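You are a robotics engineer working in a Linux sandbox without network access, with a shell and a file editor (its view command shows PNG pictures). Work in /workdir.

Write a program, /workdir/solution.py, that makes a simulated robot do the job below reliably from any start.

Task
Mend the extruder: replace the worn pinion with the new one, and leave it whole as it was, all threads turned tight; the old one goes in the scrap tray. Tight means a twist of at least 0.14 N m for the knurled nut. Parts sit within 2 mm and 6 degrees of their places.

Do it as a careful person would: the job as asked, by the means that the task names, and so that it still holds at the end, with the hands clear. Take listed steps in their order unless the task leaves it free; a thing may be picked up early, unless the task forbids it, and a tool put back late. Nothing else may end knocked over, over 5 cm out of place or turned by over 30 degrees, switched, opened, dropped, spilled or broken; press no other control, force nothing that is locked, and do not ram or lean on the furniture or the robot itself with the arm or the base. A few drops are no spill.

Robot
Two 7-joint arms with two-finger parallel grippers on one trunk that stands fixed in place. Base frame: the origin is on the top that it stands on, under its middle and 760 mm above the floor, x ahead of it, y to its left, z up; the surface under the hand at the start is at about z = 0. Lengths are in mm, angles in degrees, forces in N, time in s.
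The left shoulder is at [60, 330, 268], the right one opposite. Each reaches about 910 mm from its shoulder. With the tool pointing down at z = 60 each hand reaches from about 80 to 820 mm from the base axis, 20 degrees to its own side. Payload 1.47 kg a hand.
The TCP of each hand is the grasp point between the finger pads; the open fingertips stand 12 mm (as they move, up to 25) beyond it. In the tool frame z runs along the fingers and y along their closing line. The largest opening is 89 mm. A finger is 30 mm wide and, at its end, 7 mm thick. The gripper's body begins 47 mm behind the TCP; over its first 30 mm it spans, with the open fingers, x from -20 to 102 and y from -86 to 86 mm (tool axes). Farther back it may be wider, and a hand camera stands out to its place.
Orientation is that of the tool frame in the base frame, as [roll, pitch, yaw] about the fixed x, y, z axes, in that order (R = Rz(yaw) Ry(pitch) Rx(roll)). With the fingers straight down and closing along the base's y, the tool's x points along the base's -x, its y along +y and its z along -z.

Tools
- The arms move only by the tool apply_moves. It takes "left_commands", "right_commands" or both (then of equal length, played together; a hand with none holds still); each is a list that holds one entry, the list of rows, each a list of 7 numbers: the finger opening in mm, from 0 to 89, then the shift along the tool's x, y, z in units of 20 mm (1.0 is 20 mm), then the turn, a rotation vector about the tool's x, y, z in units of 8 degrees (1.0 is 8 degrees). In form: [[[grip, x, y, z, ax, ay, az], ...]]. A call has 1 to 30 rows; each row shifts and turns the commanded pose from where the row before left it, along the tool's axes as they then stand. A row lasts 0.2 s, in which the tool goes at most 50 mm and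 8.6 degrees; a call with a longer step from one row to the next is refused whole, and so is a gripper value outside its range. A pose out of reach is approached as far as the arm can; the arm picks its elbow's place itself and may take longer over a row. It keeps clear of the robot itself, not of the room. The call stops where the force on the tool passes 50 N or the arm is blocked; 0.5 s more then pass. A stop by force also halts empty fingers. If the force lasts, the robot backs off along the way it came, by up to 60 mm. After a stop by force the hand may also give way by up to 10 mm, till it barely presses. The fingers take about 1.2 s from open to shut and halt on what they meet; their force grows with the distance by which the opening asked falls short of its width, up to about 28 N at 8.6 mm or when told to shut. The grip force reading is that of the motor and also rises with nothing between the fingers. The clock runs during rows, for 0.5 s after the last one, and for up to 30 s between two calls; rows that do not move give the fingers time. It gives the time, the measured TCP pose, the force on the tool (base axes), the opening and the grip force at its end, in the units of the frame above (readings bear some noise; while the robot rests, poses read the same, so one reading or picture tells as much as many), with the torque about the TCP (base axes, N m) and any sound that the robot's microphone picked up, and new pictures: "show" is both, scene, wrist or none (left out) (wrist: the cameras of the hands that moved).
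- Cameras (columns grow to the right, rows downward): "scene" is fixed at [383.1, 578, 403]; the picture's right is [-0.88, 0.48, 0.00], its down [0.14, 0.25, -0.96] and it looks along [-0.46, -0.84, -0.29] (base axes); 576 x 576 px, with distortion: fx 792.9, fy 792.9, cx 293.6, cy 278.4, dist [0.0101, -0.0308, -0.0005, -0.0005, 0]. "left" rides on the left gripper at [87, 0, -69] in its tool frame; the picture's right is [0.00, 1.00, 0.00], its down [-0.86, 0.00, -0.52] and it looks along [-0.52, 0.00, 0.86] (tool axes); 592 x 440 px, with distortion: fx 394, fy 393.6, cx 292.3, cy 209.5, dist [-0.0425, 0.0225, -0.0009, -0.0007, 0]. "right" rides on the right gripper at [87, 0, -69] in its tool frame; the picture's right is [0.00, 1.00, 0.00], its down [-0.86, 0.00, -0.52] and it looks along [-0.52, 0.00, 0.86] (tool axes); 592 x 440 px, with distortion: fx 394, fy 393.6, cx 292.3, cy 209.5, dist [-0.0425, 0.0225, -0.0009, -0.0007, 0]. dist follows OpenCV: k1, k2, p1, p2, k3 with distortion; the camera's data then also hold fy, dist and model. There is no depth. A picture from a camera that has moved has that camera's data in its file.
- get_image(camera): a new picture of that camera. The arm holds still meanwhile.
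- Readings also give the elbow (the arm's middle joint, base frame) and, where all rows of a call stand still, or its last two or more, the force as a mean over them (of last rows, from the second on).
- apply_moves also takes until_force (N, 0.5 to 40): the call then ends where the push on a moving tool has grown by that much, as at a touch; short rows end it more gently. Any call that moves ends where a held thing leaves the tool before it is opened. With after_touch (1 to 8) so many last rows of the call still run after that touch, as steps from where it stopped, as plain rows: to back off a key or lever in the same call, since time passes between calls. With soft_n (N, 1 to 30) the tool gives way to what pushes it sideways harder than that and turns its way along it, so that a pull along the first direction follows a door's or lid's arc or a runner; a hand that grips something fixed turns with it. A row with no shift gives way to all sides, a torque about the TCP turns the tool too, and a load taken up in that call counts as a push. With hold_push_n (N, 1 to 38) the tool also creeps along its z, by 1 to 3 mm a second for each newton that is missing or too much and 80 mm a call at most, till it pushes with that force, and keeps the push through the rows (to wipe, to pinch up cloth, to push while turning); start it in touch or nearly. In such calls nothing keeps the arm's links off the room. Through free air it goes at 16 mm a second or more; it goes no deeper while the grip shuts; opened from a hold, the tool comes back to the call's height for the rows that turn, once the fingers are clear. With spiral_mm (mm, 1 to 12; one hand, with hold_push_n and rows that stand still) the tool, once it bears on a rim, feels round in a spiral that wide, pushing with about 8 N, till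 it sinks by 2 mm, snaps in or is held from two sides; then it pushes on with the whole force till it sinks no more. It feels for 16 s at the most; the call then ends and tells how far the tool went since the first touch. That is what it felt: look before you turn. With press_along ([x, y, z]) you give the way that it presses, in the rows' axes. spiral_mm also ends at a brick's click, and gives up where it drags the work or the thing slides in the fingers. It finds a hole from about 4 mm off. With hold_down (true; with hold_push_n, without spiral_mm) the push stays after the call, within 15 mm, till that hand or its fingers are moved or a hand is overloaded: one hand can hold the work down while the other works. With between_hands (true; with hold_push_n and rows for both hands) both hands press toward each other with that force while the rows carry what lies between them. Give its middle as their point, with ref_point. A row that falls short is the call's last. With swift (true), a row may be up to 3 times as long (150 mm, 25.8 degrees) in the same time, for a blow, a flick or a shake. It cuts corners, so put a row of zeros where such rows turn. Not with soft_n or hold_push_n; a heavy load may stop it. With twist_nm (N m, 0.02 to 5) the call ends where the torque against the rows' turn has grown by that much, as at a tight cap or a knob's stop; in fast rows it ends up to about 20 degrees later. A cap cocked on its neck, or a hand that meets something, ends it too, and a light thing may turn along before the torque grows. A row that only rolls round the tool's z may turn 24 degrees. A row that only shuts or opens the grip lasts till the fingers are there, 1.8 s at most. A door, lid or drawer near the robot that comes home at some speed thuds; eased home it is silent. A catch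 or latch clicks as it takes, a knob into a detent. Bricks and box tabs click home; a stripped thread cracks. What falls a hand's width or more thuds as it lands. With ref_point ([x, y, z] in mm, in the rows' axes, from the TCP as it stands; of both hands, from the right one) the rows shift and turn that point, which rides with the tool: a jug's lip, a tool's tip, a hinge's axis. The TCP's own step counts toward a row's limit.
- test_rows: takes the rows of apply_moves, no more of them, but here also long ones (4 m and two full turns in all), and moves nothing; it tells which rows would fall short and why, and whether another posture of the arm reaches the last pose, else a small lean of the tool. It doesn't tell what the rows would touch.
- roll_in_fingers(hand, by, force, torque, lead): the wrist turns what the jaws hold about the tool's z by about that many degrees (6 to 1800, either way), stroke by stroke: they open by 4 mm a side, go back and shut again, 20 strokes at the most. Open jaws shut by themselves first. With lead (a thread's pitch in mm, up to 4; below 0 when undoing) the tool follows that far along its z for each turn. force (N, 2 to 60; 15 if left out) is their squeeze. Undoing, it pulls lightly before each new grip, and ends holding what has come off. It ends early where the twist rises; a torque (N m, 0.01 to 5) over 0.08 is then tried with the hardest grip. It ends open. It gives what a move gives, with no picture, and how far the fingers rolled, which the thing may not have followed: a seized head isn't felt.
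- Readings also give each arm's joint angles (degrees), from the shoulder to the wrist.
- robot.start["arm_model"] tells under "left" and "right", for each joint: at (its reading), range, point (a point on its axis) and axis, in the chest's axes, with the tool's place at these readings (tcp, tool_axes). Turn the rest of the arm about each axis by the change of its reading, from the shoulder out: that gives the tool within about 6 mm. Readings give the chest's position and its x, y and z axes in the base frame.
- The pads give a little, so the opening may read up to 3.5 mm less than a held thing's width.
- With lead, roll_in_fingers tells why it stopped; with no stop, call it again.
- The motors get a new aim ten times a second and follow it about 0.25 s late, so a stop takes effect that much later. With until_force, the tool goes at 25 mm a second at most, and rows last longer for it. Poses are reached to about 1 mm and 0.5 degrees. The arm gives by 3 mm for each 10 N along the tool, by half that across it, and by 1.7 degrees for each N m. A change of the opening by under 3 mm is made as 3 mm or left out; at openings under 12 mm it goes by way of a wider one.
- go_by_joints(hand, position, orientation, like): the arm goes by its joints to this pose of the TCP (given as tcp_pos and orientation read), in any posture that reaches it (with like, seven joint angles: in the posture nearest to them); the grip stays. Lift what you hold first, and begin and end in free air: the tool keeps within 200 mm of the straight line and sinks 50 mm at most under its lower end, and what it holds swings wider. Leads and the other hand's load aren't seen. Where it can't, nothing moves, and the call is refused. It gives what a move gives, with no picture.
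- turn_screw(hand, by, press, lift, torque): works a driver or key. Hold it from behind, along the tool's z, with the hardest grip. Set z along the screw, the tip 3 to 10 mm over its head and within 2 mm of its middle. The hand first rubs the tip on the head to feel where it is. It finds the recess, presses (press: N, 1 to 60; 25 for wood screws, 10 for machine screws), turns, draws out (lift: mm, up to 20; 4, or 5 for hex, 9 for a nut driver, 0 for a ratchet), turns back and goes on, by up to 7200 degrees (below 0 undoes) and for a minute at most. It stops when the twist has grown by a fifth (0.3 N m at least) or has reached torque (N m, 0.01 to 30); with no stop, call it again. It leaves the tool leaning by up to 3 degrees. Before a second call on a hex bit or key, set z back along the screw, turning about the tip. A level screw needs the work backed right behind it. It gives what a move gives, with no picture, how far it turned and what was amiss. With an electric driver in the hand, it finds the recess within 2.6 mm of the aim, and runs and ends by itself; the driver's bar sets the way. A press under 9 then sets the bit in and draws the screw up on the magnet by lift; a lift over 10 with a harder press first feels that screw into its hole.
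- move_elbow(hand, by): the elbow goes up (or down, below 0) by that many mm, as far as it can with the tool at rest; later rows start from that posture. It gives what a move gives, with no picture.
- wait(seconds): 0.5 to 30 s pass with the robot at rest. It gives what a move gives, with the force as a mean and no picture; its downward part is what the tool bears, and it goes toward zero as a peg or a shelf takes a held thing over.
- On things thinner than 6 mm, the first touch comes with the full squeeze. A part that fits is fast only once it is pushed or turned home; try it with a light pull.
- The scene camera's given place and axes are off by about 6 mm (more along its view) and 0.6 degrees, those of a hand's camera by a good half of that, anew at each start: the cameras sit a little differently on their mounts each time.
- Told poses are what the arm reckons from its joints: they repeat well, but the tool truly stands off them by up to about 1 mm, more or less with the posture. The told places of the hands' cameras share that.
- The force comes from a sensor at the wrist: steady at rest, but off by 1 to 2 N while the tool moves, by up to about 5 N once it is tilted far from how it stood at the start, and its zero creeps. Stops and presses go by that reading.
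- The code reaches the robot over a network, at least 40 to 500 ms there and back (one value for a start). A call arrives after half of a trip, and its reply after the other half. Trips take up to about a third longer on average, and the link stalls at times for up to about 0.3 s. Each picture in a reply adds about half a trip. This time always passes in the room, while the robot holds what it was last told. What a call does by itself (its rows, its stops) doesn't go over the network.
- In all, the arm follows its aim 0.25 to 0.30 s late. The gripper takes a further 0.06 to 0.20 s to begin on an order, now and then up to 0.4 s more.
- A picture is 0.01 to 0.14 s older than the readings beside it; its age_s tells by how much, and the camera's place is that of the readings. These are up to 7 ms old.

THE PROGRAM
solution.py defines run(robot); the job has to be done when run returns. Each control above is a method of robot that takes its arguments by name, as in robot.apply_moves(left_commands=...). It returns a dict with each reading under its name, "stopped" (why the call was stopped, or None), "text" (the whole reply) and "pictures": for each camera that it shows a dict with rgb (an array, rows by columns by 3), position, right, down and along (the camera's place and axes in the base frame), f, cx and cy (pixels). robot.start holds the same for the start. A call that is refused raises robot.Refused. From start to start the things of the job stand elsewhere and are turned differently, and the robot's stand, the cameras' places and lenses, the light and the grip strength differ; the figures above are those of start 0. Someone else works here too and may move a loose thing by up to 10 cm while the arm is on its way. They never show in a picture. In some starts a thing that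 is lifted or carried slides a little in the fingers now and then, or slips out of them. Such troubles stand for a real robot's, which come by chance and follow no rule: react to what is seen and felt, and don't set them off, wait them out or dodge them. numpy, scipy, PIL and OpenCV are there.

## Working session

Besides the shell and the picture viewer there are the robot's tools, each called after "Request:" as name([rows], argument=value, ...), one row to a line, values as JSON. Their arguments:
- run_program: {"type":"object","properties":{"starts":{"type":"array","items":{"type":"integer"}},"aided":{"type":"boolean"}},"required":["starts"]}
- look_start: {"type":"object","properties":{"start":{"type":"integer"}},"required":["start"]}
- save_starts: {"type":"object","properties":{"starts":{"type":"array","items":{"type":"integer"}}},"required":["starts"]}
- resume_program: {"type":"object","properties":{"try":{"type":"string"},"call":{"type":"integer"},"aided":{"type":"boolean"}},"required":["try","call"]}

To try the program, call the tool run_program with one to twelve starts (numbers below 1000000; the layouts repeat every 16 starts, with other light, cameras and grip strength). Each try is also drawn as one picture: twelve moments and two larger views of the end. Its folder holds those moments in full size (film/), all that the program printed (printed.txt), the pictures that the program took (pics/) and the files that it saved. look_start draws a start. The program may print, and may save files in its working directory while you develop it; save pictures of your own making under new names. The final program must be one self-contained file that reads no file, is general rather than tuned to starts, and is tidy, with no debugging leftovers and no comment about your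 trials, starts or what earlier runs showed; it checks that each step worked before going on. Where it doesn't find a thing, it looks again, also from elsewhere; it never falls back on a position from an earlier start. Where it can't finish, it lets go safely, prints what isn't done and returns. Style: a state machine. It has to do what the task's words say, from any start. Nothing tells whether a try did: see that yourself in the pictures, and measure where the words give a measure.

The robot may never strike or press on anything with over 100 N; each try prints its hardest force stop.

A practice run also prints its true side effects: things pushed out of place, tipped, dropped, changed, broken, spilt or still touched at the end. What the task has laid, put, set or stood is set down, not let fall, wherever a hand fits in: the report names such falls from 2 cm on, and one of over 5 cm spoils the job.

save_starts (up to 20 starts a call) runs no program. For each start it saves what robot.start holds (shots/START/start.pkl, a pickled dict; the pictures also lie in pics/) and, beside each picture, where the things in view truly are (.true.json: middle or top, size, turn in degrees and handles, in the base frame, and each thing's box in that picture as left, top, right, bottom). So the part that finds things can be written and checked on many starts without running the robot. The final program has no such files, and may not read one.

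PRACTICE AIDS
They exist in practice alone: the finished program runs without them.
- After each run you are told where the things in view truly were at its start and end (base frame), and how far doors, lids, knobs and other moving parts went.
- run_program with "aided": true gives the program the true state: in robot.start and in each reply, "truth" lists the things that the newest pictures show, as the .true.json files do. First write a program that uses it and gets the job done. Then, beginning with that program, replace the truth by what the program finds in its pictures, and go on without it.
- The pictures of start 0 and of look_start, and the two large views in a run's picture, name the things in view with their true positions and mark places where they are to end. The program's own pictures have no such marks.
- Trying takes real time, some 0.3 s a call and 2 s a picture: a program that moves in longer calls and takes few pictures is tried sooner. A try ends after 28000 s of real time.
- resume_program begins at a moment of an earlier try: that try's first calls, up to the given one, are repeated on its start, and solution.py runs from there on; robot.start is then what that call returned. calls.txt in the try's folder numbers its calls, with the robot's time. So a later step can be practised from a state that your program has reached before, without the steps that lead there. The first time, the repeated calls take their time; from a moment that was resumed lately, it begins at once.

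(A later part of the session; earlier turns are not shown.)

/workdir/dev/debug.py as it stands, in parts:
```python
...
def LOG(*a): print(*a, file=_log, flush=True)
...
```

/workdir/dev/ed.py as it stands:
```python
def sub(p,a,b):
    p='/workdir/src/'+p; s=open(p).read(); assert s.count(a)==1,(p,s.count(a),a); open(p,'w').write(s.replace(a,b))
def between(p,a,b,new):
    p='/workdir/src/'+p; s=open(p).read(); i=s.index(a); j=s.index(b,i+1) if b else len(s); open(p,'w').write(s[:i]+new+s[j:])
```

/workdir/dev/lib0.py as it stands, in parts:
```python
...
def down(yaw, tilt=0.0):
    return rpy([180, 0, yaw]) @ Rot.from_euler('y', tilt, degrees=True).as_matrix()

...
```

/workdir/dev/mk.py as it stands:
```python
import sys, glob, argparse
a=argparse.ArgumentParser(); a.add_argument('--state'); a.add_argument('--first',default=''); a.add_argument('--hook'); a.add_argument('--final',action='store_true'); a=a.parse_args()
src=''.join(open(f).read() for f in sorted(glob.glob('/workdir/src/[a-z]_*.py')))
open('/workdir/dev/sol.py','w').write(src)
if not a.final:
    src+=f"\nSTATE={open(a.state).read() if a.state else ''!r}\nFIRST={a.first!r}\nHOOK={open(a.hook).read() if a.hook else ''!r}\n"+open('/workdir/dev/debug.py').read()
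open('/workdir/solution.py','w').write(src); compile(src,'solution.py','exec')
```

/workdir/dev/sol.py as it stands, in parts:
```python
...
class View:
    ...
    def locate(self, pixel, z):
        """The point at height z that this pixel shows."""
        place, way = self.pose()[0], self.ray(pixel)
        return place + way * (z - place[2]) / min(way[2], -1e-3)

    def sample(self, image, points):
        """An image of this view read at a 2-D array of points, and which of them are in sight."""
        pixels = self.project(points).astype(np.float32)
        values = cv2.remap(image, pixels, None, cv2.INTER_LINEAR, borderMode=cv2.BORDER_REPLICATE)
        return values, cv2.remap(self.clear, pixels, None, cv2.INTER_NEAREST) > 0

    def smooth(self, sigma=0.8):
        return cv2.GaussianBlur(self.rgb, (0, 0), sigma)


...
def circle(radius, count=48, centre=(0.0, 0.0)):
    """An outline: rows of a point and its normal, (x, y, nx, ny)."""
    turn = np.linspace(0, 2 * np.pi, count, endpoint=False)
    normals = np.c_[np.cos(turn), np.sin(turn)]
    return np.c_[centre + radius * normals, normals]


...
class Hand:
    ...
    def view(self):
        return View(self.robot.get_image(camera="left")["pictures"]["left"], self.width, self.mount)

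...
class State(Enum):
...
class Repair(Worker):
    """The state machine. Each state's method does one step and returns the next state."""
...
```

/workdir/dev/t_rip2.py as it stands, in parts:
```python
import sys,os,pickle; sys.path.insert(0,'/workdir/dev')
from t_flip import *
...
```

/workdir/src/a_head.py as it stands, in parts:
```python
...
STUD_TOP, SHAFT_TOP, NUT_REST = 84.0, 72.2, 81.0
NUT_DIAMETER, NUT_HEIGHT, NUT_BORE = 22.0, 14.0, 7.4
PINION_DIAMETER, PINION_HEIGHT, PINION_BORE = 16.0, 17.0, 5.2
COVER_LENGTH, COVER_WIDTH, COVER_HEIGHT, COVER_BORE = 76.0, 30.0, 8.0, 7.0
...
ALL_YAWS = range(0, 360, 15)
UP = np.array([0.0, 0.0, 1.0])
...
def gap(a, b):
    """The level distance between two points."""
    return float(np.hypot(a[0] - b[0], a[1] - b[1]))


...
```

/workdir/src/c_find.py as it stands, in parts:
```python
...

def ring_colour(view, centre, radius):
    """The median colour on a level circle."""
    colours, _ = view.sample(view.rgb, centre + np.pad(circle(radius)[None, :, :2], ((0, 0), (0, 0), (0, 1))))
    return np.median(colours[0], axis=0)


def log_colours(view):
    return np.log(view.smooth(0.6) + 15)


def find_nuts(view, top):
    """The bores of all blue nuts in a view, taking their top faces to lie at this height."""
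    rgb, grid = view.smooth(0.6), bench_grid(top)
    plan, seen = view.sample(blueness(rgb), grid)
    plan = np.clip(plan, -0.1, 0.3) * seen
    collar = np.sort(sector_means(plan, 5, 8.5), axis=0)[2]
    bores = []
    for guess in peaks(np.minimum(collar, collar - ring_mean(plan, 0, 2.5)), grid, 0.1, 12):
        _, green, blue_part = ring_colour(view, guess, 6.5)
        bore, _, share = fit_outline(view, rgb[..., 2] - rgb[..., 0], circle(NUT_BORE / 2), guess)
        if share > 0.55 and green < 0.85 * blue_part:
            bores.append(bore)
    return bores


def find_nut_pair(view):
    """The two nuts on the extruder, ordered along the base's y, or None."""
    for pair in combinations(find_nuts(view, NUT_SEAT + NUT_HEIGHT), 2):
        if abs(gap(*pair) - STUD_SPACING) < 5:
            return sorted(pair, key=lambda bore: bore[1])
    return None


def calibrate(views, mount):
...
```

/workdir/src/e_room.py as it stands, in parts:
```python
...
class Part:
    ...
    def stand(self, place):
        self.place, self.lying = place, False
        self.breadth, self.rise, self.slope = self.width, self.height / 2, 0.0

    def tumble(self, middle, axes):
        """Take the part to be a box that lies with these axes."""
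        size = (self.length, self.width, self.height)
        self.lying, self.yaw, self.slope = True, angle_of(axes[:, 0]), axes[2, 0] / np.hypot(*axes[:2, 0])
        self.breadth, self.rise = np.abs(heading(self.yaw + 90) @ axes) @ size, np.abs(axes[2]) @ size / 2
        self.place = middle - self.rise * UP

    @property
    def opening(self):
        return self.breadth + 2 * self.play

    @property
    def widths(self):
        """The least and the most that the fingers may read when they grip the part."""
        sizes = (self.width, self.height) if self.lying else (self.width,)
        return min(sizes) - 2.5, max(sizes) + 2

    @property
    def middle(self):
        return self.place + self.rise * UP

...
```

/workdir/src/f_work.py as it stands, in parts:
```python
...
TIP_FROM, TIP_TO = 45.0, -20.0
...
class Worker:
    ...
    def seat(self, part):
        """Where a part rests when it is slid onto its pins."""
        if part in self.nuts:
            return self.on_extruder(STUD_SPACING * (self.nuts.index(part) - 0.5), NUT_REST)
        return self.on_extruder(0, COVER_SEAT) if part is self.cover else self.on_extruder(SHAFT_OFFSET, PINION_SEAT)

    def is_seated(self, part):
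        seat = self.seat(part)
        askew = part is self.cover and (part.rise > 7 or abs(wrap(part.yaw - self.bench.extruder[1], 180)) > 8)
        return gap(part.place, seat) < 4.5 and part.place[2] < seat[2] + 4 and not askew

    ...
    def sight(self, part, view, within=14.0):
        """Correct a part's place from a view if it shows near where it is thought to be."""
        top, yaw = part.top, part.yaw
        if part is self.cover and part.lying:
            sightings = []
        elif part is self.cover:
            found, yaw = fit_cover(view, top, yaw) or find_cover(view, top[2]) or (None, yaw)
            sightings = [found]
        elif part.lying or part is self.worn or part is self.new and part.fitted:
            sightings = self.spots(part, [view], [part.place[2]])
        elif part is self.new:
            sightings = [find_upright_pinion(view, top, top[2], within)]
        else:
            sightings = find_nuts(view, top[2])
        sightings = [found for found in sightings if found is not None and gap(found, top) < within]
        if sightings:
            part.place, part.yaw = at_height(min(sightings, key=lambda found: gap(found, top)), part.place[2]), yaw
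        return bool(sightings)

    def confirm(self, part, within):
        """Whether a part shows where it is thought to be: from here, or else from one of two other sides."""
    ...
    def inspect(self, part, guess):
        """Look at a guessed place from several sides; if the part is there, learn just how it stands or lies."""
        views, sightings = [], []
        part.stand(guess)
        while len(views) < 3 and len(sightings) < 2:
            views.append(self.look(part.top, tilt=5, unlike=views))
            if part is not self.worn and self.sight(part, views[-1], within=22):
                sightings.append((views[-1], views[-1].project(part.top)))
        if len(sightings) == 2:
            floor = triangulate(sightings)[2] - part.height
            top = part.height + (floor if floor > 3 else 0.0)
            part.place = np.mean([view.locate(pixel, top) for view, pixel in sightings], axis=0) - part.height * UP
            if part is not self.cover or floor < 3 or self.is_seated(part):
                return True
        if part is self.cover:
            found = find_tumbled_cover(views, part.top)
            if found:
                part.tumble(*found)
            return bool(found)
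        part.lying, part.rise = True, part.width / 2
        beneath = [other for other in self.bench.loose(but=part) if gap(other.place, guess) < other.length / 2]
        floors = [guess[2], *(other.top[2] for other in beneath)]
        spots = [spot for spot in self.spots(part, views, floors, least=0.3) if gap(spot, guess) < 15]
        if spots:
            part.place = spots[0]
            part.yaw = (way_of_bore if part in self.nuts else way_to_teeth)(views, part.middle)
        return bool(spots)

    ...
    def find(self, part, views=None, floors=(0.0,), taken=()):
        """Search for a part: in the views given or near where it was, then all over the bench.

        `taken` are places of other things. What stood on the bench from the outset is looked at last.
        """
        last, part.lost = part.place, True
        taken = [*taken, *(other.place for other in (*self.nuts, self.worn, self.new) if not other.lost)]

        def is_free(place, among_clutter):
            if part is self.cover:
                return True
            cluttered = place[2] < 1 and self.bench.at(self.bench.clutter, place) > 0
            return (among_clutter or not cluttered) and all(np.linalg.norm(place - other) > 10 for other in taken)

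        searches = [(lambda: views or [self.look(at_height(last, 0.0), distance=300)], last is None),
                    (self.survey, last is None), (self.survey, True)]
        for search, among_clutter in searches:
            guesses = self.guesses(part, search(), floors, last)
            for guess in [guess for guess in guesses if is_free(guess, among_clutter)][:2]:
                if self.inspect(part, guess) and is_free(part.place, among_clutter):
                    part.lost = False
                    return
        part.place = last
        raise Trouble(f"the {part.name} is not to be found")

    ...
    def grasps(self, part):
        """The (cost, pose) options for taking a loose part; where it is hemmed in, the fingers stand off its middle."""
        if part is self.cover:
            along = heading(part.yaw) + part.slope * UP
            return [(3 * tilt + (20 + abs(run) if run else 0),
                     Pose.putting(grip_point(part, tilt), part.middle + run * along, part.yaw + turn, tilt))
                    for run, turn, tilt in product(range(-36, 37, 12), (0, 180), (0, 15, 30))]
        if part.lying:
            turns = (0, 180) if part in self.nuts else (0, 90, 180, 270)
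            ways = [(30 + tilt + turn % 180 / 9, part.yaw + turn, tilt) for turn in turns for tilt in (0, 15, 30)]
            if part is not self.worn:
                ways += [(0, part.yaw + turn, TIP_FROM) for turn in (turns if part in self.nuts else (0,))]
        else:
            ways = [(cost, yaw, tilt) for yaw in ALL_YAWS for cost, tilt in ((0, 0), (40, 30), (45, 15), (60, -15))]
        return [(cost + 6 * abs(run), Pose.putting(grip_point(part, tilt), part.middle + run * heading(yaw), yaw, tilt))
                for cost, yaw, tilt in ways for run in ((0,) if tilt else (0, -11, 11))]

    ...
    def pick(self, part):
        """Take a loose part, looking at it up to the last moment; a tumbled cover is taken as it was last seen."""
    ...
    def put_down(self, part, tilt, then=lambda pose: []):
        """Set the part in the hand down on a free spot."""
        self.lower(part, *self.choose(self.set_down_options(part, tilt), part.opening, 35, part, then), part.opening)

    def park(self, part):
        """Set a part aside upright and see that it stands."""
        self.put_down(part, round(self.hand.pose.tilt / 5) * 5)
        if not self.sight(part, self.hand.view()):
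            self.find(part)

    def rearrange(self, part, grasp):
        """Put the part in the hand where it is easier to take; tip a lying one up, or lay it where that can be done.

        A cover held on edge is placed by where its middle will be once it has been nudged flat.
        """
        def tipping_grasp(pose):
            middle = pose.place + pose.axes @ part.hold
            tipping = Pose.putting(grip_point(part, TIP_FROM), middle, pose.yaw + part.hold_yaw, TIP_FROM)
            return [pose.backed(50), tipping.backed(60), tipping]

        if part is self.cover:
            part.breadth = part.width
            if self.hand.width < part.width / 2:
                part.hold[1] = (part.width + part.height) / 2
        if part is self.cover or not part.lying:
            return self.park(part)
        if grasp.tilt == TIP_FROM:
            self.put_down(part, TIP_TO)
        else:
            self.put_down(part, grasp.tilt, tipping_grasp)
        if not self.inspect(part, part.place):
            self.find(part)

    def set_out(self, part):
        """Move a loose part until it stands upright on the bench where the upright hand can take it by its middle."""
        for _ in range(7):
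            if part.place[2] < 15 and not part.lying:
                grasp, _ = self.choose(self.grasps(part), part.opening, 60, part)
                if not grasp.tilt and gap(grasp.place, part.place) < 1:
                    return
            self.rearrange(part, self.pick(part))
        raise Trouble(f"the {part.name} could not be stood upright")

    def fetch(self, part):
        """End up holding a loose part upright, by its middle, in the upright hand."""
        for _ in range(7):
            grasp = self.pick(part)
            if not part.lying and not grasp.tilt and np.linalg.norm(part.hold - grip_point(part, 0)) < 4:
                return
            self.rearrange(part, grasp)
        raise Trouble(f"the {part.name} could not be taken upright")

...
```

```bash
cd /workdir && cat dev/debug.py | head -80; grep -n "inspect <nut" runs/0{29,31,33}_*/log.txt | grep lying | head -40
```

```text
# ======== development wrapper ========
import pickle, base64, zlib, traceback, time
np.set_printoptions(precision=1, suppress=True, linewidth=200)
CAP = 1500
class Spy:
    def __init__(s, robot):
        s._r = robot; s.start = robot.start; s.Refused = robot.Refused; s.n = 0; s.truth = {}; s.tests = 0; s.t = 0
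    def __getattr__(s, name):
        f = getattr(s._r, name)
        def call(**kw):
            s.n += 1
            if s.n > CAP: raise SystemError('call cap')
            rep = f(**kw)
            if name == 'test_rows': s.tests += 1; return rep
            for t in rep.get('truth', []): s.truth.setdefault(t['name'], {}); 
            if name == 'get_image':
                if 'truth' in rep: LOG('    pic', s.n, ' '.join(f"{t['name'].replace('extruder ', '')[:6]}{[int(v) for v in t['centre']]}{t['yaw']:.0f}/{t['tilt']}".replace(' ', '') for t in rep['truth'] if any(k in t['name'] for k in ('knurled', 'pinion', 'extruder', 'tray'))))
                else: LOG('    pic', s.n)
                return rep
            s.t = rep['t']
            opts = {k: v for k, v in kw.items() if not k.endswith('commands')} if name == 'apply_moves' else name
            ex = {k: v for k, v in rep.items() if k not in ('text', 'truth', 'pictures', 't', 'stopped') and not k.startswith(('left', 'right', 'chest', 'stop'))}
            LOG('   ', s.n, rep['t'], f"T{s.tests}" if s.tests else '', len(kw.get('left_commands', [[]])[0]), rep['left_tcp_pos'], rep['left_orientation'], 'F', rep['left_contact_force'], 'Tz', rep['left_torque'][2], 'w', rep['left_grip_width'], 'J7', rep['left_joint angles'][6], opts or '', ex or '', (rep['stopped'] or '')[:170])
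            s.tests = 0
            return rep
        return call
_log = open('log.txt', 'w')
def LOG(*a): print(*a, file=_log, flush=True)
def fmt(v):
    if isinstance(v, Part): return f"<{v.name} {v.place} {v.yaw:.1f}{' lying' if v.lying else ''} hold {v.hold}>"
    if isinstance(v, Pose): return f"P({v.place} {v.yaw:.0f} {v.tilt:.0f})"
    if isinstance(v, (tuple, list)): return '[' + ' '.join(fmt(x) for x in v[:3]) + ']' if len(v) < 8 else f'[{len(v)}]'
    if isinstance(v, (View,)) or callable(v): return ''
    if isinstance(v, float): return f'{v:.2f}'
    return str(v)
def trace(cls, name):
    f = getattr(cls, name)
    def g(self, *a, **k):
        if name.startswith('on_'):
            n = self.hand.robot.n; LOG('==', name, 'call', n, 't', self.hand.robot.t)
            r, rd = self.hand.robot, self.hand.reading; self.hand.robot = self.hand.reading = None; grid = self.bench.grid; self.bench.grid = None
            open(f'state_{n}.b64', 'w').write(base64.b64encode(zlib.compress(pickle.dumps(dump(self)))).decode())
            self.hand.robot, self.hand.reading, self.bench.grid = r, rd, grid
        try: out = f(self, *a, **k)
        except Exception as e: LOG('!!', name, repr(e)); raise
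        LOG(' ', name, *[fmt(x) for x in a], '->', fmt(out))
        return out
    setattr(cls, name, g)
def dump(job):
    P = job.bench.parts
    d = {k: v for k, v in vars(job).items() if k not in ('hand', 'bench', 'nuts', 'cover', 'worn', 'new', 'tight')}
    return dict(job=d, tight=[P.index(p) for p in job.tight], parts=[dict(vars(p)) for p in P], bench={k: v for k, v in vars(job.bench).items() if k not in ('parts', 'grid', 'kept_free', 'bumps')}, kept={P.index(k): vars(v) for k, v in job.bench.kept_free.items()},
                mount=job.hand.mount, opening=job.hand.opening, load=None if job.hand.load is None else P.index(job.hand.load))
def restore(job, b):
    d = pickle.loads(zlib.decompress(base64.b64decode(b))); P = job.bench.parts
    vars(job).update(d['job']); job.tight = [P[i] for i in d['tight']]
    for p, v in zip(P, d['parts']):
        vars(p).update(v)
        if 'rise' not in v and p.lying: p.rise = p.width / 2
    vars(job.bench).update(d['bench']); job.bench.kept_free = {P[k]: Pose(**v) for k, v in d.get('kept', {}).items()}; job.hand.mount[:] = d['mount']; job.hand.opening = d['opening']; job.hand.load = None if d['load'] is None else P[d['load']]
for _n in [n for n in dir(Repair) if n.startswith('on_') and n != 'on_extruder'] + ['sight', 'inspect', 'find', 'find_tray', 'pick', 'check_hold', 'choose', 'slide_on', 'twist_up', 'pulls_back', 'confirm', 'close_on', 'close_on_tumbled', 'lower', 'guesses']:
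    if hasattr(Repair, _n): trace(Repair, _n)
def run(robot):
    job = Repair(Spy(robot))
    if STATE:
        restore(job, STATE); job.ready = False
        def _first(self): self.ready = True; return getattr(State, FIRST) if FIRST else self.next_step()
        Repair.on_get_ready = _first
    if HOOK: exec(HOOK, globals())
    try: job.run()
    except Exception:
        print(traceback.format_exc()[-900:]); LOG(traceback.format_exc())
    LOG('mount', job.hand.mount, 'end', job.hand.robot.t)
runs/033_start128/log.txt:767:  inspect <nut [180. -64.   0.] 177.0 lying hold [ 0.8 -0.2 20.3]> [181. -62.   0.] -> True
runs/033_start128/log.txt:806:  inspect <nut [205. -69.   0.] 14.5 lying hold [-10.2   0.   16.1]> [204.6 -71.7   0. ] -> True
runs/033_start128/log.txt:889:  inspect <nut [  78. -111.   50.] 90.9 lying hold [ 0.6  0.  19.3]> [  93. -109.   50.] -> False
runs/033_start128/log.txt:902:  inspect <nut [ 113. -105.   76.] 90.9 lying hold [ 0.6  0.  19.3]> [ 113. -105.   76.] -> False
runs/033_start128/log.txt:943:  inspect <nut [ 261. -233.    0.] 1.4 lying hold [ 0.6  0.  19.3]> [ 260. -232.    0.] -> True
runs/033_start139/log.txt:1150:  inspect <nut [182. -72.  76.] 90.6 lying hold [-0.9  0.5 19.5]> [182. -72.  76.] -> False
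runs/033_start139/log.txt:1175:  inspect <nut [179.  -51.4  68. ] 90.6 lying hold [-0.9  0.5 19.5]> [181. -72.  68.] -> False
runs/033_start139/log.txt:1205:  inspect <nut [172.6 -47.5  68. ] 90.6 lying hold [-0.9  0.5 19.5]> [159. -57.  68.] -> False
runs/033_start139/log.txt:1218:  inspect <nut [181.5 -69.1  50. ] 90.6 lying hold [-0.9  0.5 19.5]> [180. -85.  50.] -> False
runs/033_start139/log.txt:1243:  inspect <nut [181. -73.  68.] 90.6 lying hold [-0.9  0.5 19.5]> [181. -73.  68.] -> False
runs/033_start139/log.txt:1268:  inspect <nut [181. -73.  68.] 90.6 lying hold [-0.9  0.5 19.5]> [181. -73.  68.] -> False
runs/033_start139/log.txt:1298:  inspect <nut [172.6 -47.2  68. ] 90.6 lying hold [-0.9  0.5 19.5]> [159. -57.  68.] -> False
runs/033_start139/log.txt:1336:  inspect <nut [181. -72.  76.] 90.6 lying hold [-0.9  0.5 19.5]> [181. -72.  76.] -> False
runs/033_start139/log.txt:1361:  inspect <nut [181. -73.  68.] 90.6 lying hold [-0.9  0.5 19.5]> [181. -73.  68.] -> False
runs/033_start139/log.txt:1391:  inspect <nut [171.7 -47.4  68. ] 90.6 lying hold [-0.9  0.5 19.5]> [159. -57.  68.] -> False
runs/033_start139/log.txt:1404:  inspect <nut [181.4 -69.2  50. ] 90.6 lying hold [-0.9  0.5 19.5]> [180. -85.  50.] -> False
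runs/033_start139/log.txt:1429:  inspect <nut [180. -73.  68.] 90.6 lying hold [-0.9  0.5 19.5]> [180. -73.  68.] -> False
runs/033_start139/log.txt:1453:  inspect <nut [180. -73.  68.] 90.6 lying hold [-0.9  0.5 19.5]> [180. -73.  68.] -> False
runs/033_start141/log.txt:866:  inspect <nut [ 121. -282.    0.] 111.6 lying hold [ 0.3 -0.  20.3]> [ 120. -284.    0.] -> True
runs/033_start143/log.txt:858:  inspect <nut [188. -99.   0.] 177.6 lying hold [-0.5  0.  21.5]> [ 187. -100.    0.] -> True
runs/033_start143/log.txt:898:  inspect <nut [201. -74.   0.] 179.5 lying hold [ 2.  -0.  19.2]> [201.9 -74.2   0. ] -> True
runs/033_start143/log.txt:986:  inspect <nut [157. -64.  50.] 65.5 lying hold [ 0.   1.2 19.8]> [157. -64.  50.] -> True
```

```bash
cd /workdir && cat > /tmp/e.py <<'E'
import sys; sys.path.insert(0,'/workdir/dev')
from ed import *
sub('a_head.py','NUT_DIAMETER, NUT_HEIGHT, NUT_BORE = 22.0, 14.0, 7.4\nPINION_DIAMETER, PINION_HEIGHT, PINION_BORE = 16.0, 17.0, 5.2',
 'NUT_DIAMETER, NUT_HEIGHT, NUT_BORE, NUT_HUB, NUT_KNURLS = 22.0, 14.0, 7.4, 4.0, 14\nPINION_DIAMETER, PINION_HEIGHT, PINION_BORE, PINION_TEETH = 16.0, 17.0, 5.2, 18')
sub('c_find.py','''def ring_colour(view, centre, radius):
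    """The median colour on a level circle."""
    colours, _ = view.sample(view.rgb, centre + np.pad(circle(radius)[None, :, :2], ((0, 0), (0, 0), (0, 1))))
    return np.median(colours[0], axis=0)


def log_colours(view):
    return np.log(view.smooth(0.6) + 15)
''','''def log_colours(view):
    return np.log(view.smooth(0.6) + 15)


def round_ring(view, image, centre, radius):
    """An image of a view read along a level circle."""
    return view.sample(image, centre + np.pad(circle(radius, 96)[None, :, :2], ((0, 0), (0, 0), (0, 1))))[0][0]


def ring_colour(view, centre, radius):
    return np.median(round_ring(view, view.rgb, centre, radius), axis=0)


def ripple(tops, depth, diameter, teeth):
    """How strongly a rim with about so many teeth shows at a depth under the points of these (view, point) pairs."""
    rings = [round_ring(view, log_colours(view), top - depth * UP, diameter / 2 - 0.6) for view, top in tops]
    return np.mean([np.linalg.norm(np.fft.rfft(ring, axis=0)[teeth - 2:teeth + 2]) * 2 / len(ring) for ring in rings])


def shows_teeth(tops):
    return ripple(tops, 0, PINION_DIAMETER, PINION_TEETH) > 0.07


def shows_hub(tops):
    """Whether a standing nut has its hub upward, so that its knurls begin lower down."""
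    return ripple(tops, NUT_HUB, NUT_DIAMETER, NUT_KNURLS) > 0.8 * ripple(tops, 0, NUT_DIAMETER, NUT_KNURLS)
''')
sub('e_room.py','''        self.place, self.lying = place, False
''','''        self.place, self.lying, self.inverted = place, False, False
''')
sub('e_room.py','''    @property
    def opening(self):''','''    @property
    def upright(self):
        return not self.lying and not self.inverted

    @property
    def opening(self):''')
sub('f_work.py','''            part.place = np.mean([view.locate(pixel, top) for view, pixel in sightings], axis=0) - part.height * UP
            if part is not self.cover or floor < 3 or self.is_seated(part):
                return True
''','''            tops = [(view, view.locate(pixel, top)) for view, pixel in sightings]
            part.place = np.mean([point for _, point in tops], axis=0) - part.height * UP
            part.inverted = shows_hub(tops) if part in self.nuts else part is self.new and shows_teeth(tops)
            if part is not self.cover or floor < 3 or self.is_seated(part):
                return True
''')
sub('f_work.py','''            if part is not self.worn:
                ways += [(0, part.yaw + turn, TIP_FROM) for turn in (turns if part in self.nuts else (0,))]
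        else:
            ways = [(cost, yaw, tilt) for yaw in ALL_YAWS for cost, tilt in ((0, 0), (40, 30), (45, 15), (60, -15))]
''','''            if part is not self.worn:
                ways.append((0, part.yaw, TIP_FROM))
        else:
            leans = [(0, 0), (40, 30), (45, 15), (60, -15)] + [(-60, TIP_FROM)] * part.inverted
            ways = [(cost, yaw, tilt) for yaw in ALL_YAWS for cost, tilt in leans]
''')
sub('f_work.py','''        if part is self.cover or not part.lying:
            return self.park(part)
        if grasp.tilt == TIP_FROM:
            self.put_down(part, TIP_TO)
        else:
''','''        if grasp.tilt == TIP_FROM:
            self.put_down(part, TIP_TO)
        elif part is self.cover or not part.lying:
            return self.park(part)
        else:
''')
sub('f_work.py','if part.place[2] < 15 and not part.lying:','if part.place[2] < 15 and part.upright:')
sub('f_work.py','if not part.lying and not grasp.tilt and np','if part.upright and not grasp.tilt and np')
sub('f_work.py','''"""Put the part in the hand where it is easier to take; tip a lying one up, or lay it where that can be done.
''','''"""Put the part in the hand where it is easier to take; tip a fallen one over, or lay it where that can be done.
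''')
sub('f_work.py','return gap(part.place, seat) < 4.5 and part.place[2] < seat[2] + 4 and not askew','return gap(part.place, seat) < 4.5 and part.place[2] < seat[2] + 4 and not (askew or part.inverted)')
E
python3 /tmp/e.py; cat dev/ed.py; grep -n "inverted\|upright\b" src/*.py | head -30
```

```text
def sub(p,a,b):
    p='/workdir/src/'+p; s=open(p).read(); assert s.count(a)==1,(p,s.count(a),a); open(p,'w').write(s.replace(a,b))
def between(p,a,b,new):
    p='/workdir/src/'+p; s=open(p).read(); i=s.index(a); j=s.index(b,i+1) if b else len(s); open(p,'w').write(s[:i]+new+s[j:])
src/c_find.py:128:    """The middle of the top face of an upright brass pinion near this place, or None."""
src/d_hand.py:118:        """Rows that turn the upright tool counter-clockwise as seen from above."""
src/e_room.py:19:        self.place, self.lying, self.inverted = place, False, False
src/e_room.py:30:    def upright(self):
src/e_room.py:31:        return not self.lying and not self.inverted
src/f_work.py:52:        return gap(part.place, seat) < 4.5 and part.place[2] < seat[2] + 4 and not (askew or part.inverted)
src/f_work.py:171:            part.inverted = shows_hub(tops) if part in self.nuts else part is self.new and shows_teeth(tops)
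src/f_work.py:251:            leans = [(0, 0), (40, 30), (45, 15), (60, -15)] + [(-60, TIP_FROM)] * part.inverted
src/f_work.py:315:        """Measure where an upright part sits in the fingers; returns how far it is seen to have slid."""
src/f_work.py:349:        """Set a part aside upright and see that it stands."""
src/f_work.py:378:        """Move a loose part until it stands upright on the bench where the upright hand can take it by its middle."""
src/f_work.py:380:            if part.place[2] < 15 and part.upright:
src/f_work.py:385:        raise Trouble(f"the {part.name} could not be stood upright")
src/f_work.py:388:        """End up holding a loose part upright, by its middle, in the upright hand."""
src/f_work.py:391:            if part.upright and not grasp.tilt and np.linalg.norm(part.hold - grip_point(part, 0)) < 4:
src/f_work.py:394:        raise Trouble(f"the {part.name} could not be taken upright")
```

```bash
cd /workdir && cat > /tmp/e.py <<'E'
import sys; sys.path.insert(0,'/workdir/dev')
from ed import *
sub('f_work.py','seat[2] + 4 and not (askew or part.inverted)','seat[2] + 4 and not askew')
sub('f_work.py','''            part.inverted = shows_hub(tops) if part in self.nuts else part is self.new and shows_teeth(tops)
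''','''            part.inverted = floor < 3 and (shows_hub(tops) if part in self.nuts else part is self.new and shows_teeth(tops))
''')
between('f_work.py','''        if part is self.cover:
            part.breadth = part.width
''','''    def set_out(self''','''        if part is self.cover:
            part.breadth = part.width
            if self.hand.width < part.width / 2:
                part.hold[1] = (part.width + part.height) / 2
            return self.park(part)
        if grasp.tilt == TIP_FROM:
            self.put_down(part, TIP_TO)
        elif part.lying:
            self.put_down(part, grasp.tilt, tipping_grasp)
        else:
            self.put_down(part, grasp.tilt)
        if not self.inspect(part, part.place):
            self.find(part)

''')
sub('f_work.py','''        for search, among_clutter in searches:
            guesses = self.guesses(part, search(), floors, last)
            for guess in [guess for guess in guesses if is_free(guess, among_clutter)][:2]:
                if self.inspect(part, guess) and is_free(part.place, among_clutter):
                    part.lost = False
                    return
''','''        tried = []
        for search, among_clutter in searches:
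            guesses = [guess for guess in self.guesses(part, search(), floors, last) if is_free(guess, among_clutter)]
            for guess in sorted(guesses, key=lambda place: sum(gap(place, other) < 10 for other in tried) > 1)[:2]:
                if self.inspect(part, guess) and is_free(part.place, among_clutter):
                    part.lost = False
                    return
                tried.append(guess)
''')
E
python3 /tmp/e.py; cat > /tmp/h.py <<'E'
def on_lift_cover(self):
    LOG('## EXTRA')
    nut = self.nuts[0]
    for k in range(3):
        self.inspect(nut, nut.place); LOG('## BEFORE', nut.inverted, nut.lying)
        nut.inverted = True
        for j in range(6):
            self.rearrange(nut, self.pick(nut)); LOG('## AFTER', nut.inverted, nut.lying, nut.yaw)
            if nut.upright: break
    return State.DONE
Repair.on_lift_cover = on_lift_cover
E
ls runs/032_start131/state_* runs/032_start142/state_*; grep "^==" runs/032_start131/log.txt runs/032_start142/log.txt runs/032_start150/log.txt | grep lift_cover
```

```text
runs/032_start131/state_0.b64
runs/032_start131/state_2.b64
runs/032_start131/state_222.b64
runs/032_start131/state_282.b64
runs/032_start131/state_343.b64
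runs/032_start131/state_364.b64
runs/032_start131/state_382.b64
runs/032_start131/state_403.b64
runs/032_start131/state_426.b64
runs/032_start131/state_500.b64
runs/032_start131/state_571.b64
runs/032_start131/state_61.b64
runs/032_start142/state_0.b64
runs/032_start142/state_109.b64
runs/032_start142/state_168.b64
runs/032_start142/state_189.b64
runs/032_start142/state_2.b64
runs/032_start142/state_207.b64
runs/032_start142/state_230.b64
runs/032_start142/state_252.b64
runs/032_start142/state_326.b64
runs/032_start142/state_402.b64
runs/032_start142/state_46.b64
runs/032_start142/state_49.b64
runs/032_start131/log.txt:== on_lift_cover call 343 t 415.9
runs/032_start142/log.txt:== on_lift_cover call 168 t 293.6
runs/032_start150/log.txt:== on_lift_cover call 164 t 323.7
```

```bash
cd /workdir && python3 dev/mk.py --hook /tmp/h.py
```

```text
(no output)
```

Request:
run_program(starts=[142,150,137], aided=true)

```text
start 142: the program ran to its end; ended at 59 s after 46 calls; force stops 0; side effects: none; picture: runs/035_start142/film.png
truly, at the start (base frame, mm): pinion middle [47.0, -60.0, 9.0], turned 45.0 degrees; extruder cover middle [132.0, -23.0, 72.0], turned -90.0 degrees; knurled nut middle [132.0, 7.0, 83.0], turned -90.0 degrees; knurled nut middle [132.0, -53.0, 83.0], turned -90.0 degrees; worn pinion middle [132.0, -20.0, 59.0], turned -90.0 degrees; scrap top [78.0, -147.0, 4.0], turned -60.0 degrees; small monitor power switch middle [565.0, 145.0, 109.0], turned to -12.0 degrees (shut -12.0, open 12.0); bench power supply power switch middle [398.0, -300.0, 64.0], turned to -12.0 degrees (shut -12.0, open 12.0); charger front sprung contact middle [485.0, -63.0, 32.0], slid to -0.0 (shut 0.0, open 7.0); charger rear sprung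 contact middle [525.0, -63.0, 32.0], slid to -0.0 (shut 0.0, open 7.0); test cradle clamp middle [300.0, -193.0, 87.0], turned to 105.0 degrees (shut 0.0, open 105.0); bench power supply volts dial middle [394.0, -238.0, 62.0], turned to 0.0 degrees (shut 0.0, open 270.0); drill charging dock middle [485.0, 45.0, 12.0], turned -90.0 degrees; cell charger test button middle [440.0, -125.0, 38.0], slid to -0.0 (shut 0.0, open 3.0); bench power supply middle [481.0, -260.0, 75.0], turned -90.0 degrees; red banana plug middle [343.0, -280.0, 33.0], turned -90.0 degrees
truly, at the end (base frame, mm): idler roller middle [132.0, -36.0, 58.0], turned -90.0 degrees; pinion middle [47.0, -60.0, 9.0], turned 45.0 degrees; extruder cover middle [132.0, -23.0, 72.0], turned -90.0 degrees; knurled nut middle [132.0, 7.0, 83.0], turned -90.0 degrees; knurled nut middle [132.0, -53.0, 83.0], turned -90.0 degrees; worn pinion middle [132.0, -20.0, 59.0], turned -90.0 degrees; scrap top [78.0, -147.0, 4.0], turned -60.0 degrees; extruder body middle [132.0, -23.0, 45.0], turned -90.0 degrees; scrap tray middle [78.0, -147.0, 11.0], turned -60.0 degrees; flux brush middle [215.0, -160.0, 10.0], turned -90.0 degrees; lithium cell middle [248.0, -81.0, 9.0], turned -85.0 degrees; driver board middle [255.0, 40.0, 4.0], turned -82.0 degrees; lithium cell middle [311.0, -91.0, 9.0], turned -85.0 degrees; test cradle clamp middle [300.0, -193.0, 87.0], turned to 105.0 degrees (shut 0.0, open 105.0); solder reel middle [262.0, 140.0, 36.0], turned -90.0 degrees; plywood tag middle [345.0, 30.0, 3.0], turned -96.0 degrees
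truly, parts that move: small monitor power switch turns from -12 (shut) to 12 (open) degrees: -12 at the start, -12 to -12 on the way, -12 at the end; bench power supply power switch turns from -12 (shut) to 12 (open) degrees: -12 at the start, -12 to -12 on the way, -12 at the end; charger front sprung contact slides from 0 (shut) to 7 (open) mm: -0 at the start, -0 to -0 on the way, -0 at the end; charger rear sprung contact slides from 0 (shut) to 7 (open) mm: -0 at the start, -0 to -0 on the way, -0 at the end; test cradle clamp turns from 0 (shut) to 105 (open) degrees: 105 at the start, 105 to 105 on the way, 105 at the end; bench power supply volts dial turns from 0 (shut) to 270 (open) degrees: 0 at the start, 0 to 0 on the way, 0 at the end; cell charger test button slides from 0 (shut) to 3 (open) mm: -0 at the start, -0 to -0 on the way, -0 at the end; cell charger power switch turns from -12 (shut) to 12 (open) degrees: -12 at the start, -12 to -12 on the way, -12 at the end
Traceback (most recent call last):
  File "solution.py", line 1867, in run
    try: job.run()
         ~~~~~~~^^
  File "solution.py", line 1404, in run
    state = getattr(self, "on_" + state.name.lower())()
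  File "solution.py", line 1841, in g
    try: out = f(self, *a, **k)
               ~^^^^^^^^^^^^^^^
  File "solution.py", line 1507, in on_set_out
    self.set_out(self.new)
    ~~~~~~~~~~~~^^^^^^^^^^
  File "solution.py", line 1327, in set_out
    grasp, _ = self.choose(self.grasps(part), part.opening, 60, part)
                           ~~~~~~~~~~~^^^^^^
  File "solution.py", line 1196, in grasps
    leans = [(0, 0), (40, 30), (45, 15), (60, -15)] + [(-60, TIP_FROM)] * part.inverted
                                                      ~~~~~~~~~~~~~~~~~~^~~~~~~~~~~~~~~
TypeError: can't multiply sequence by non-int of type 'numpy.bool'

start 150: the program ran to its end; ended at 65 s after 40 calls; force stops 0; side effects: none; picture: runs/035_start150/film.png
truly, at the start (base frame, mm): idler roller middle [132.0, -36.0, 58.0], turned -90.0 degrees; pinion middle [53.0, 137.0, 9.0], turned -105.0 degrees; extruder cover middle [132.0, -23.0, 72.0], turned -90.0 degrees; knurled nut middle [132.0, 7.0, 83.0], turned -90.0 degrees; knurled nut middle [132.0, -53.0, 83.0], turned -90.0 degrees; worn pinion middle [132.0, -20.0, 59.0], turned -90.0 degrees; scrap top [114.0, -146.0, 4.0], turned -70.0 degrees; test cradle clamp middle [300.0, -193.0, 87.0], turned to 105.0 degrees (shut 0.0, open 105.0); small monitor power switch middle [565.0, 145.0, 109.0], turned to -12.0 degrees (shut -12.0, open 12.0); soldering station power switch middle [310.0, 196.0, 59.0], turned to -12.0 degrees (shut -12.0, open 12.0); bench power supply volts dial middle [394.0, -238.0, 62.0], turned to 0.0 degrees (shut 0.0, open 270.0); bench power supply power switch middle [398.0, -300.0, 64.0], turned to -12.0 degrees (shut -12.0, open 12.0); soldering station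 middle [374.0, 240.0, 45.0], turned -90.0 degrees; solder reel middle [262.0, 140.0, 36.0], turned -90.0 degrees; bench power supply middle [481.0, -260.0, 75.0], turned -90.0 degrees; black banana plug middle [343.0, -240.0, 33.0], turned -90.0 degrees
truly, at the end (base frame, mm): idler roller middle [132.0, -36.0, 58.0], turned -90.0 degrees; pinion middle [53.0, 137.0, 9.0], turned -105.0 degrees; extruder cover middle [132.0, -23.0, 72.0], turned -90.0 degrees; knurled nut middle [132.0, 7.0, 83.0], turned -90.0 degrees; knurled nut middle [132.0, -53.0, 83.0], turned -90.0 degrees; worn pinion middle [132.0, -20.0, 59.0], turned -90.0 degrees; scrap top [114.0, -146.0, 4.0], turned -70.0 degrees; extruder body middle [132.0, -23.0, 45.0], turned -90.0 degrees; solder reel middle [262.0, 140.0, 36.0], turned -90.0 degrees; driver board middle [255.0, 40.0, 4.0], turned -82.0 degrees; heat gun middle [325.0, -735.0, 97.0], turned -90.0 degrees; scrap tray middle [114.0, -146.0, 11.0], turned -70.0 degrees; lithium cell middle [248.0, -81.0, 9.0], turned -85.0 degrees; plywood tag middle [345.0, 30.0, 3.0], turned -96.0 degrees; soldering station middle [374.0, 240.0, 45.0], turned -90.0 degrees; flux brush middle [215.0, -160.0, 10.0], turned -90.0 degrees
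truly, parts that move: test cradle clamp turns from 0 (shut) to 105 (open) degrees: 105 at the start, 105 to 105 on the way, 105 at the end; small monitor power switch turns from -12 (shut) to 12 (open) degrees: -12 at the start, -12 to -12 on the way, -12 at the end; soldering station power switch turns from -12 (shut) to 12 (open) degrees: -12 at the start, -12 to -12 on the way, -12 at the end; bench power supply volts dial turns from 0 (shut) to 270 (open) degrees: 0 at the start, 0 to 0 on the way, 0 at the end; bench power supply power switch turns from -12 (shut) to 12 (open) degrees: -12 at the start, -12 to -12 on the way, -12 at the end; soldering station heat dial turns from 0 (shut) to 180 (open) degrees: 0 at the start, 0 to 0 on the way, 0 at the end; charger front sprung contact slides from 0 (shut) to 7 (open) mm: -0 at the start, -0 to -0 on the way, -0 at the end
Traceback (most recent call last):
  File "solution.py", line 1867, in run
    try: job.run()
         ~~~~~~~^^
  File "solution.py", line 1404, in run
    state = getattr(self, "on_" + state.name.lower())()
  File "solution.py", line 1841, in g
    try: out = f(self, *a, **k)
               ~^^^^^^^^^^^^^^^
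  File "solution.py", line 1507, in on_set_out
    self.set_out(self.new)
    ~~~~~~~~~~~~^^^^^^^^^^
  File "solution.py", line 1327, in set_out
    grasp, _ = self.choose(self.grasps(part), part.opening, 60, part)
                           ~~~~~~~~~~~^^^^^^
  File "solution.py", line 1196, in grasps
    leans = [(0, 0), (40, 30), (45, 15), (60, -15)] + [(-60, TIP_FROM)] * part.inverted
                                                      ~~~~~~~~~~~~~~~~~~^~~~~~~~~~~~~~~
TypeError: can't multiply sequence by non-int of type 'numpy.bool'

start 137: the program ran to its end; ended at 63 s after 40 calls; force stops 0; side effects: none; picture: runs/035_start137/film.png
truly, at the start (base frame, mm): idler roller middle [132.0, -36.0, 58.0], turned -90.0 degrees; extruder cover middle [132.0, -23.0, 72.0], turned -90.0 degrees; knurled nut middle [132.0, 7.0, 83.0], turned -90.0 degrees; knurled nut middle [132.0, -53.0, 83.0], turned -90.0 degrees; worn pinion middle [132.0, -20.0, 59.0], turned -90.0 degrees; scrap top [95.0, -167.0, 4.0], turned -136.0 degrees; small monitor power switch middle [565.0, 145.0, 109.0], turned to -12.0 degrees (shut -12.0, open 12.0); soldering station power switch middle [310.0, 196.0, 59.0], turned to -12.0 degrees (shut -12.0, open 12.0); plywood tag middle [345.0, 30.0, 3.0], turned -96.0 degrees; test cradle clamp middle [300.0, -193.0, 87.0], turned to 105.0 degrees (shut 0.0, open 105.0); charger front sprung contact middle [485.0, -63.0, 32.0], slid to -0.0 (shut 0.0, open 7.0); bench power supply power switch middle [398.0, -300.0, 64.0], turned to -12.0 degrees (shut -12.0, open 12.0); drill charging dock middle [485.0, 45.0, 12.0], turned -90.0 degrees; bench power supply volts dial middle [394.0, -238.0, 62.0],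 turned to 0.0 degrees (shut 0.0, open 270.0); solder reel middle [262.0, 140.0, 36.0], turned -90.0 degrees; cell charger test button middle [440.0, -125.0, 38.0], slid to -0.0 (shut 0.0, open 3.0)
truly, at the end (base frame, mm): idler roller middle [132.0, -36.0, 58.0], turned -90.0 degrees; pinion middle [161.0, 97.0, 9.0], turned -98.0 degrees; extruder cover middle [132.0, -23.0, 72.0], turned -90.0 degrees; knurled nut middle [132.0, 7.0, 83.0], turned -90.0 degrees; knurled nut middle [132.0, -53.0, 83.0], turned -90.0 degrees; worn pinion middle [132.0, -20.0, 59.0], turned -90.0 degrees; scrap top [95.0, -167.0, 4.0], turned -136.0 degrees; solder reel middle [262.0, 140.0, 36.0], turned -90.0 degrees; extruder body middle [132.0, -23.0, 45.0], turned -90.0 degrees; driver board middle [255.0, 40.0, 4.0], turned -82.0 degrees; soldering station power switch middle [310.0, 196.0, 59.0], turned to -12.0 degrees (shut -12.0, open 12.0); soldering station heat dial middle [306.0, 234.0, 28.0], turned to 0.0 degrees (shut 0.0, open 180.0); plywood tag middle [345.0, 30.0, 3.0], turned -96.0 degrees; lithium cell middle [248.0, -81.0, 9.0], turned -85.0 degrees; soldering station middle [374.0, 240.0, 45.0], turned -90.0 degrees; lithium cell middle [311.0, -91.0, 9.0], turned -85.0 degrees
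truly, parts that move: small monitor power switch turns from -12 (shut) to 12 (open) degrees: -12 at the start, -12 to -12 on the way, -12 at the end; soldering station power switch turns from -12 (shut) to 12 (open) degrees: -12 at the start, -12 to -12 on the way, -12 at the end; test cradle clamp turns from 0 (shut) to 105 (open) degrees: 105 at the start, 105 to 105 on the way, 105 at the end; charger front sprung contact slides from 0 (shut) to 7 (open) mm: -0 at the start, -0 to -0 on the way, -0 at the end; bench power supply power switch turns from -12 (shut) to 12 (open) degrees: -12 at the start, -12 to -12 on the way, -12 at the end; bench power supply volts dial turns from 0 (shut) to 270 (open) degrees: 0 at the start, 0 to 0 on the way, 0 at the end; cell charger test button slides from 0 (shut) to 3 (open) mm: -0 at the start, -0 to -0 on the way, -0 at the end; charger rear sprung contact slides from 0 (shut) to 7 (open) mm: -0 at the start, -0 to -0 on the way, -0 at the end
Traceback (most recent call last):
  File "solution.py", line 1867, in run
    try: job.run()
         ~~~~~~~^^
  File "solution.py", line 1404, in run
    state = getattr(self, "on_" + state.name.lower())()
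  File "solution.py", line 1841, in g
    try: out = f(self, *a, **k)
               ~^^^^^^^^^^^^^^^
  File "solution.py", line 1507, in on_set_out
    self.set_out(self.new)
    ~~~~~~~~~~~~^^^^^^^^^^
  File "solution.py", line 1327, in set_out
    grasp, _ = self.choose(self.grasps(part), part.opening, 60, part)
                           ~~~~~~~~~~~^^^^^^
  File "solution.py", line 1196, in grasps
    leans = [(0, 0), (40, 30), (45, 15), (60, -15)] + [(-60, TIP_FROM)] * part.inverted
                                                      ~~~~~~~~~~~~~~~~~~^~~~~~~~~~~~~~~
TypeError: can't multiply sequence by non-int of type 'numpy.bool'
```

```bash
cd /workdir && cat > /tmp/e.py <<'E'
import sys; sys.path.insert(0,'/workdir/dev')
from ed import *
sub('f_work.py','(60, -15)] + [(-60, TIP_FROM)] * part.inverted','(60, -15)] + ([(-60, TIP_FROM)] if part.inverted else [])')
E
python3 /tmp/e.py; python3 dev/mk.py --hook /tmp/h.py
```

```text
(no output)
```

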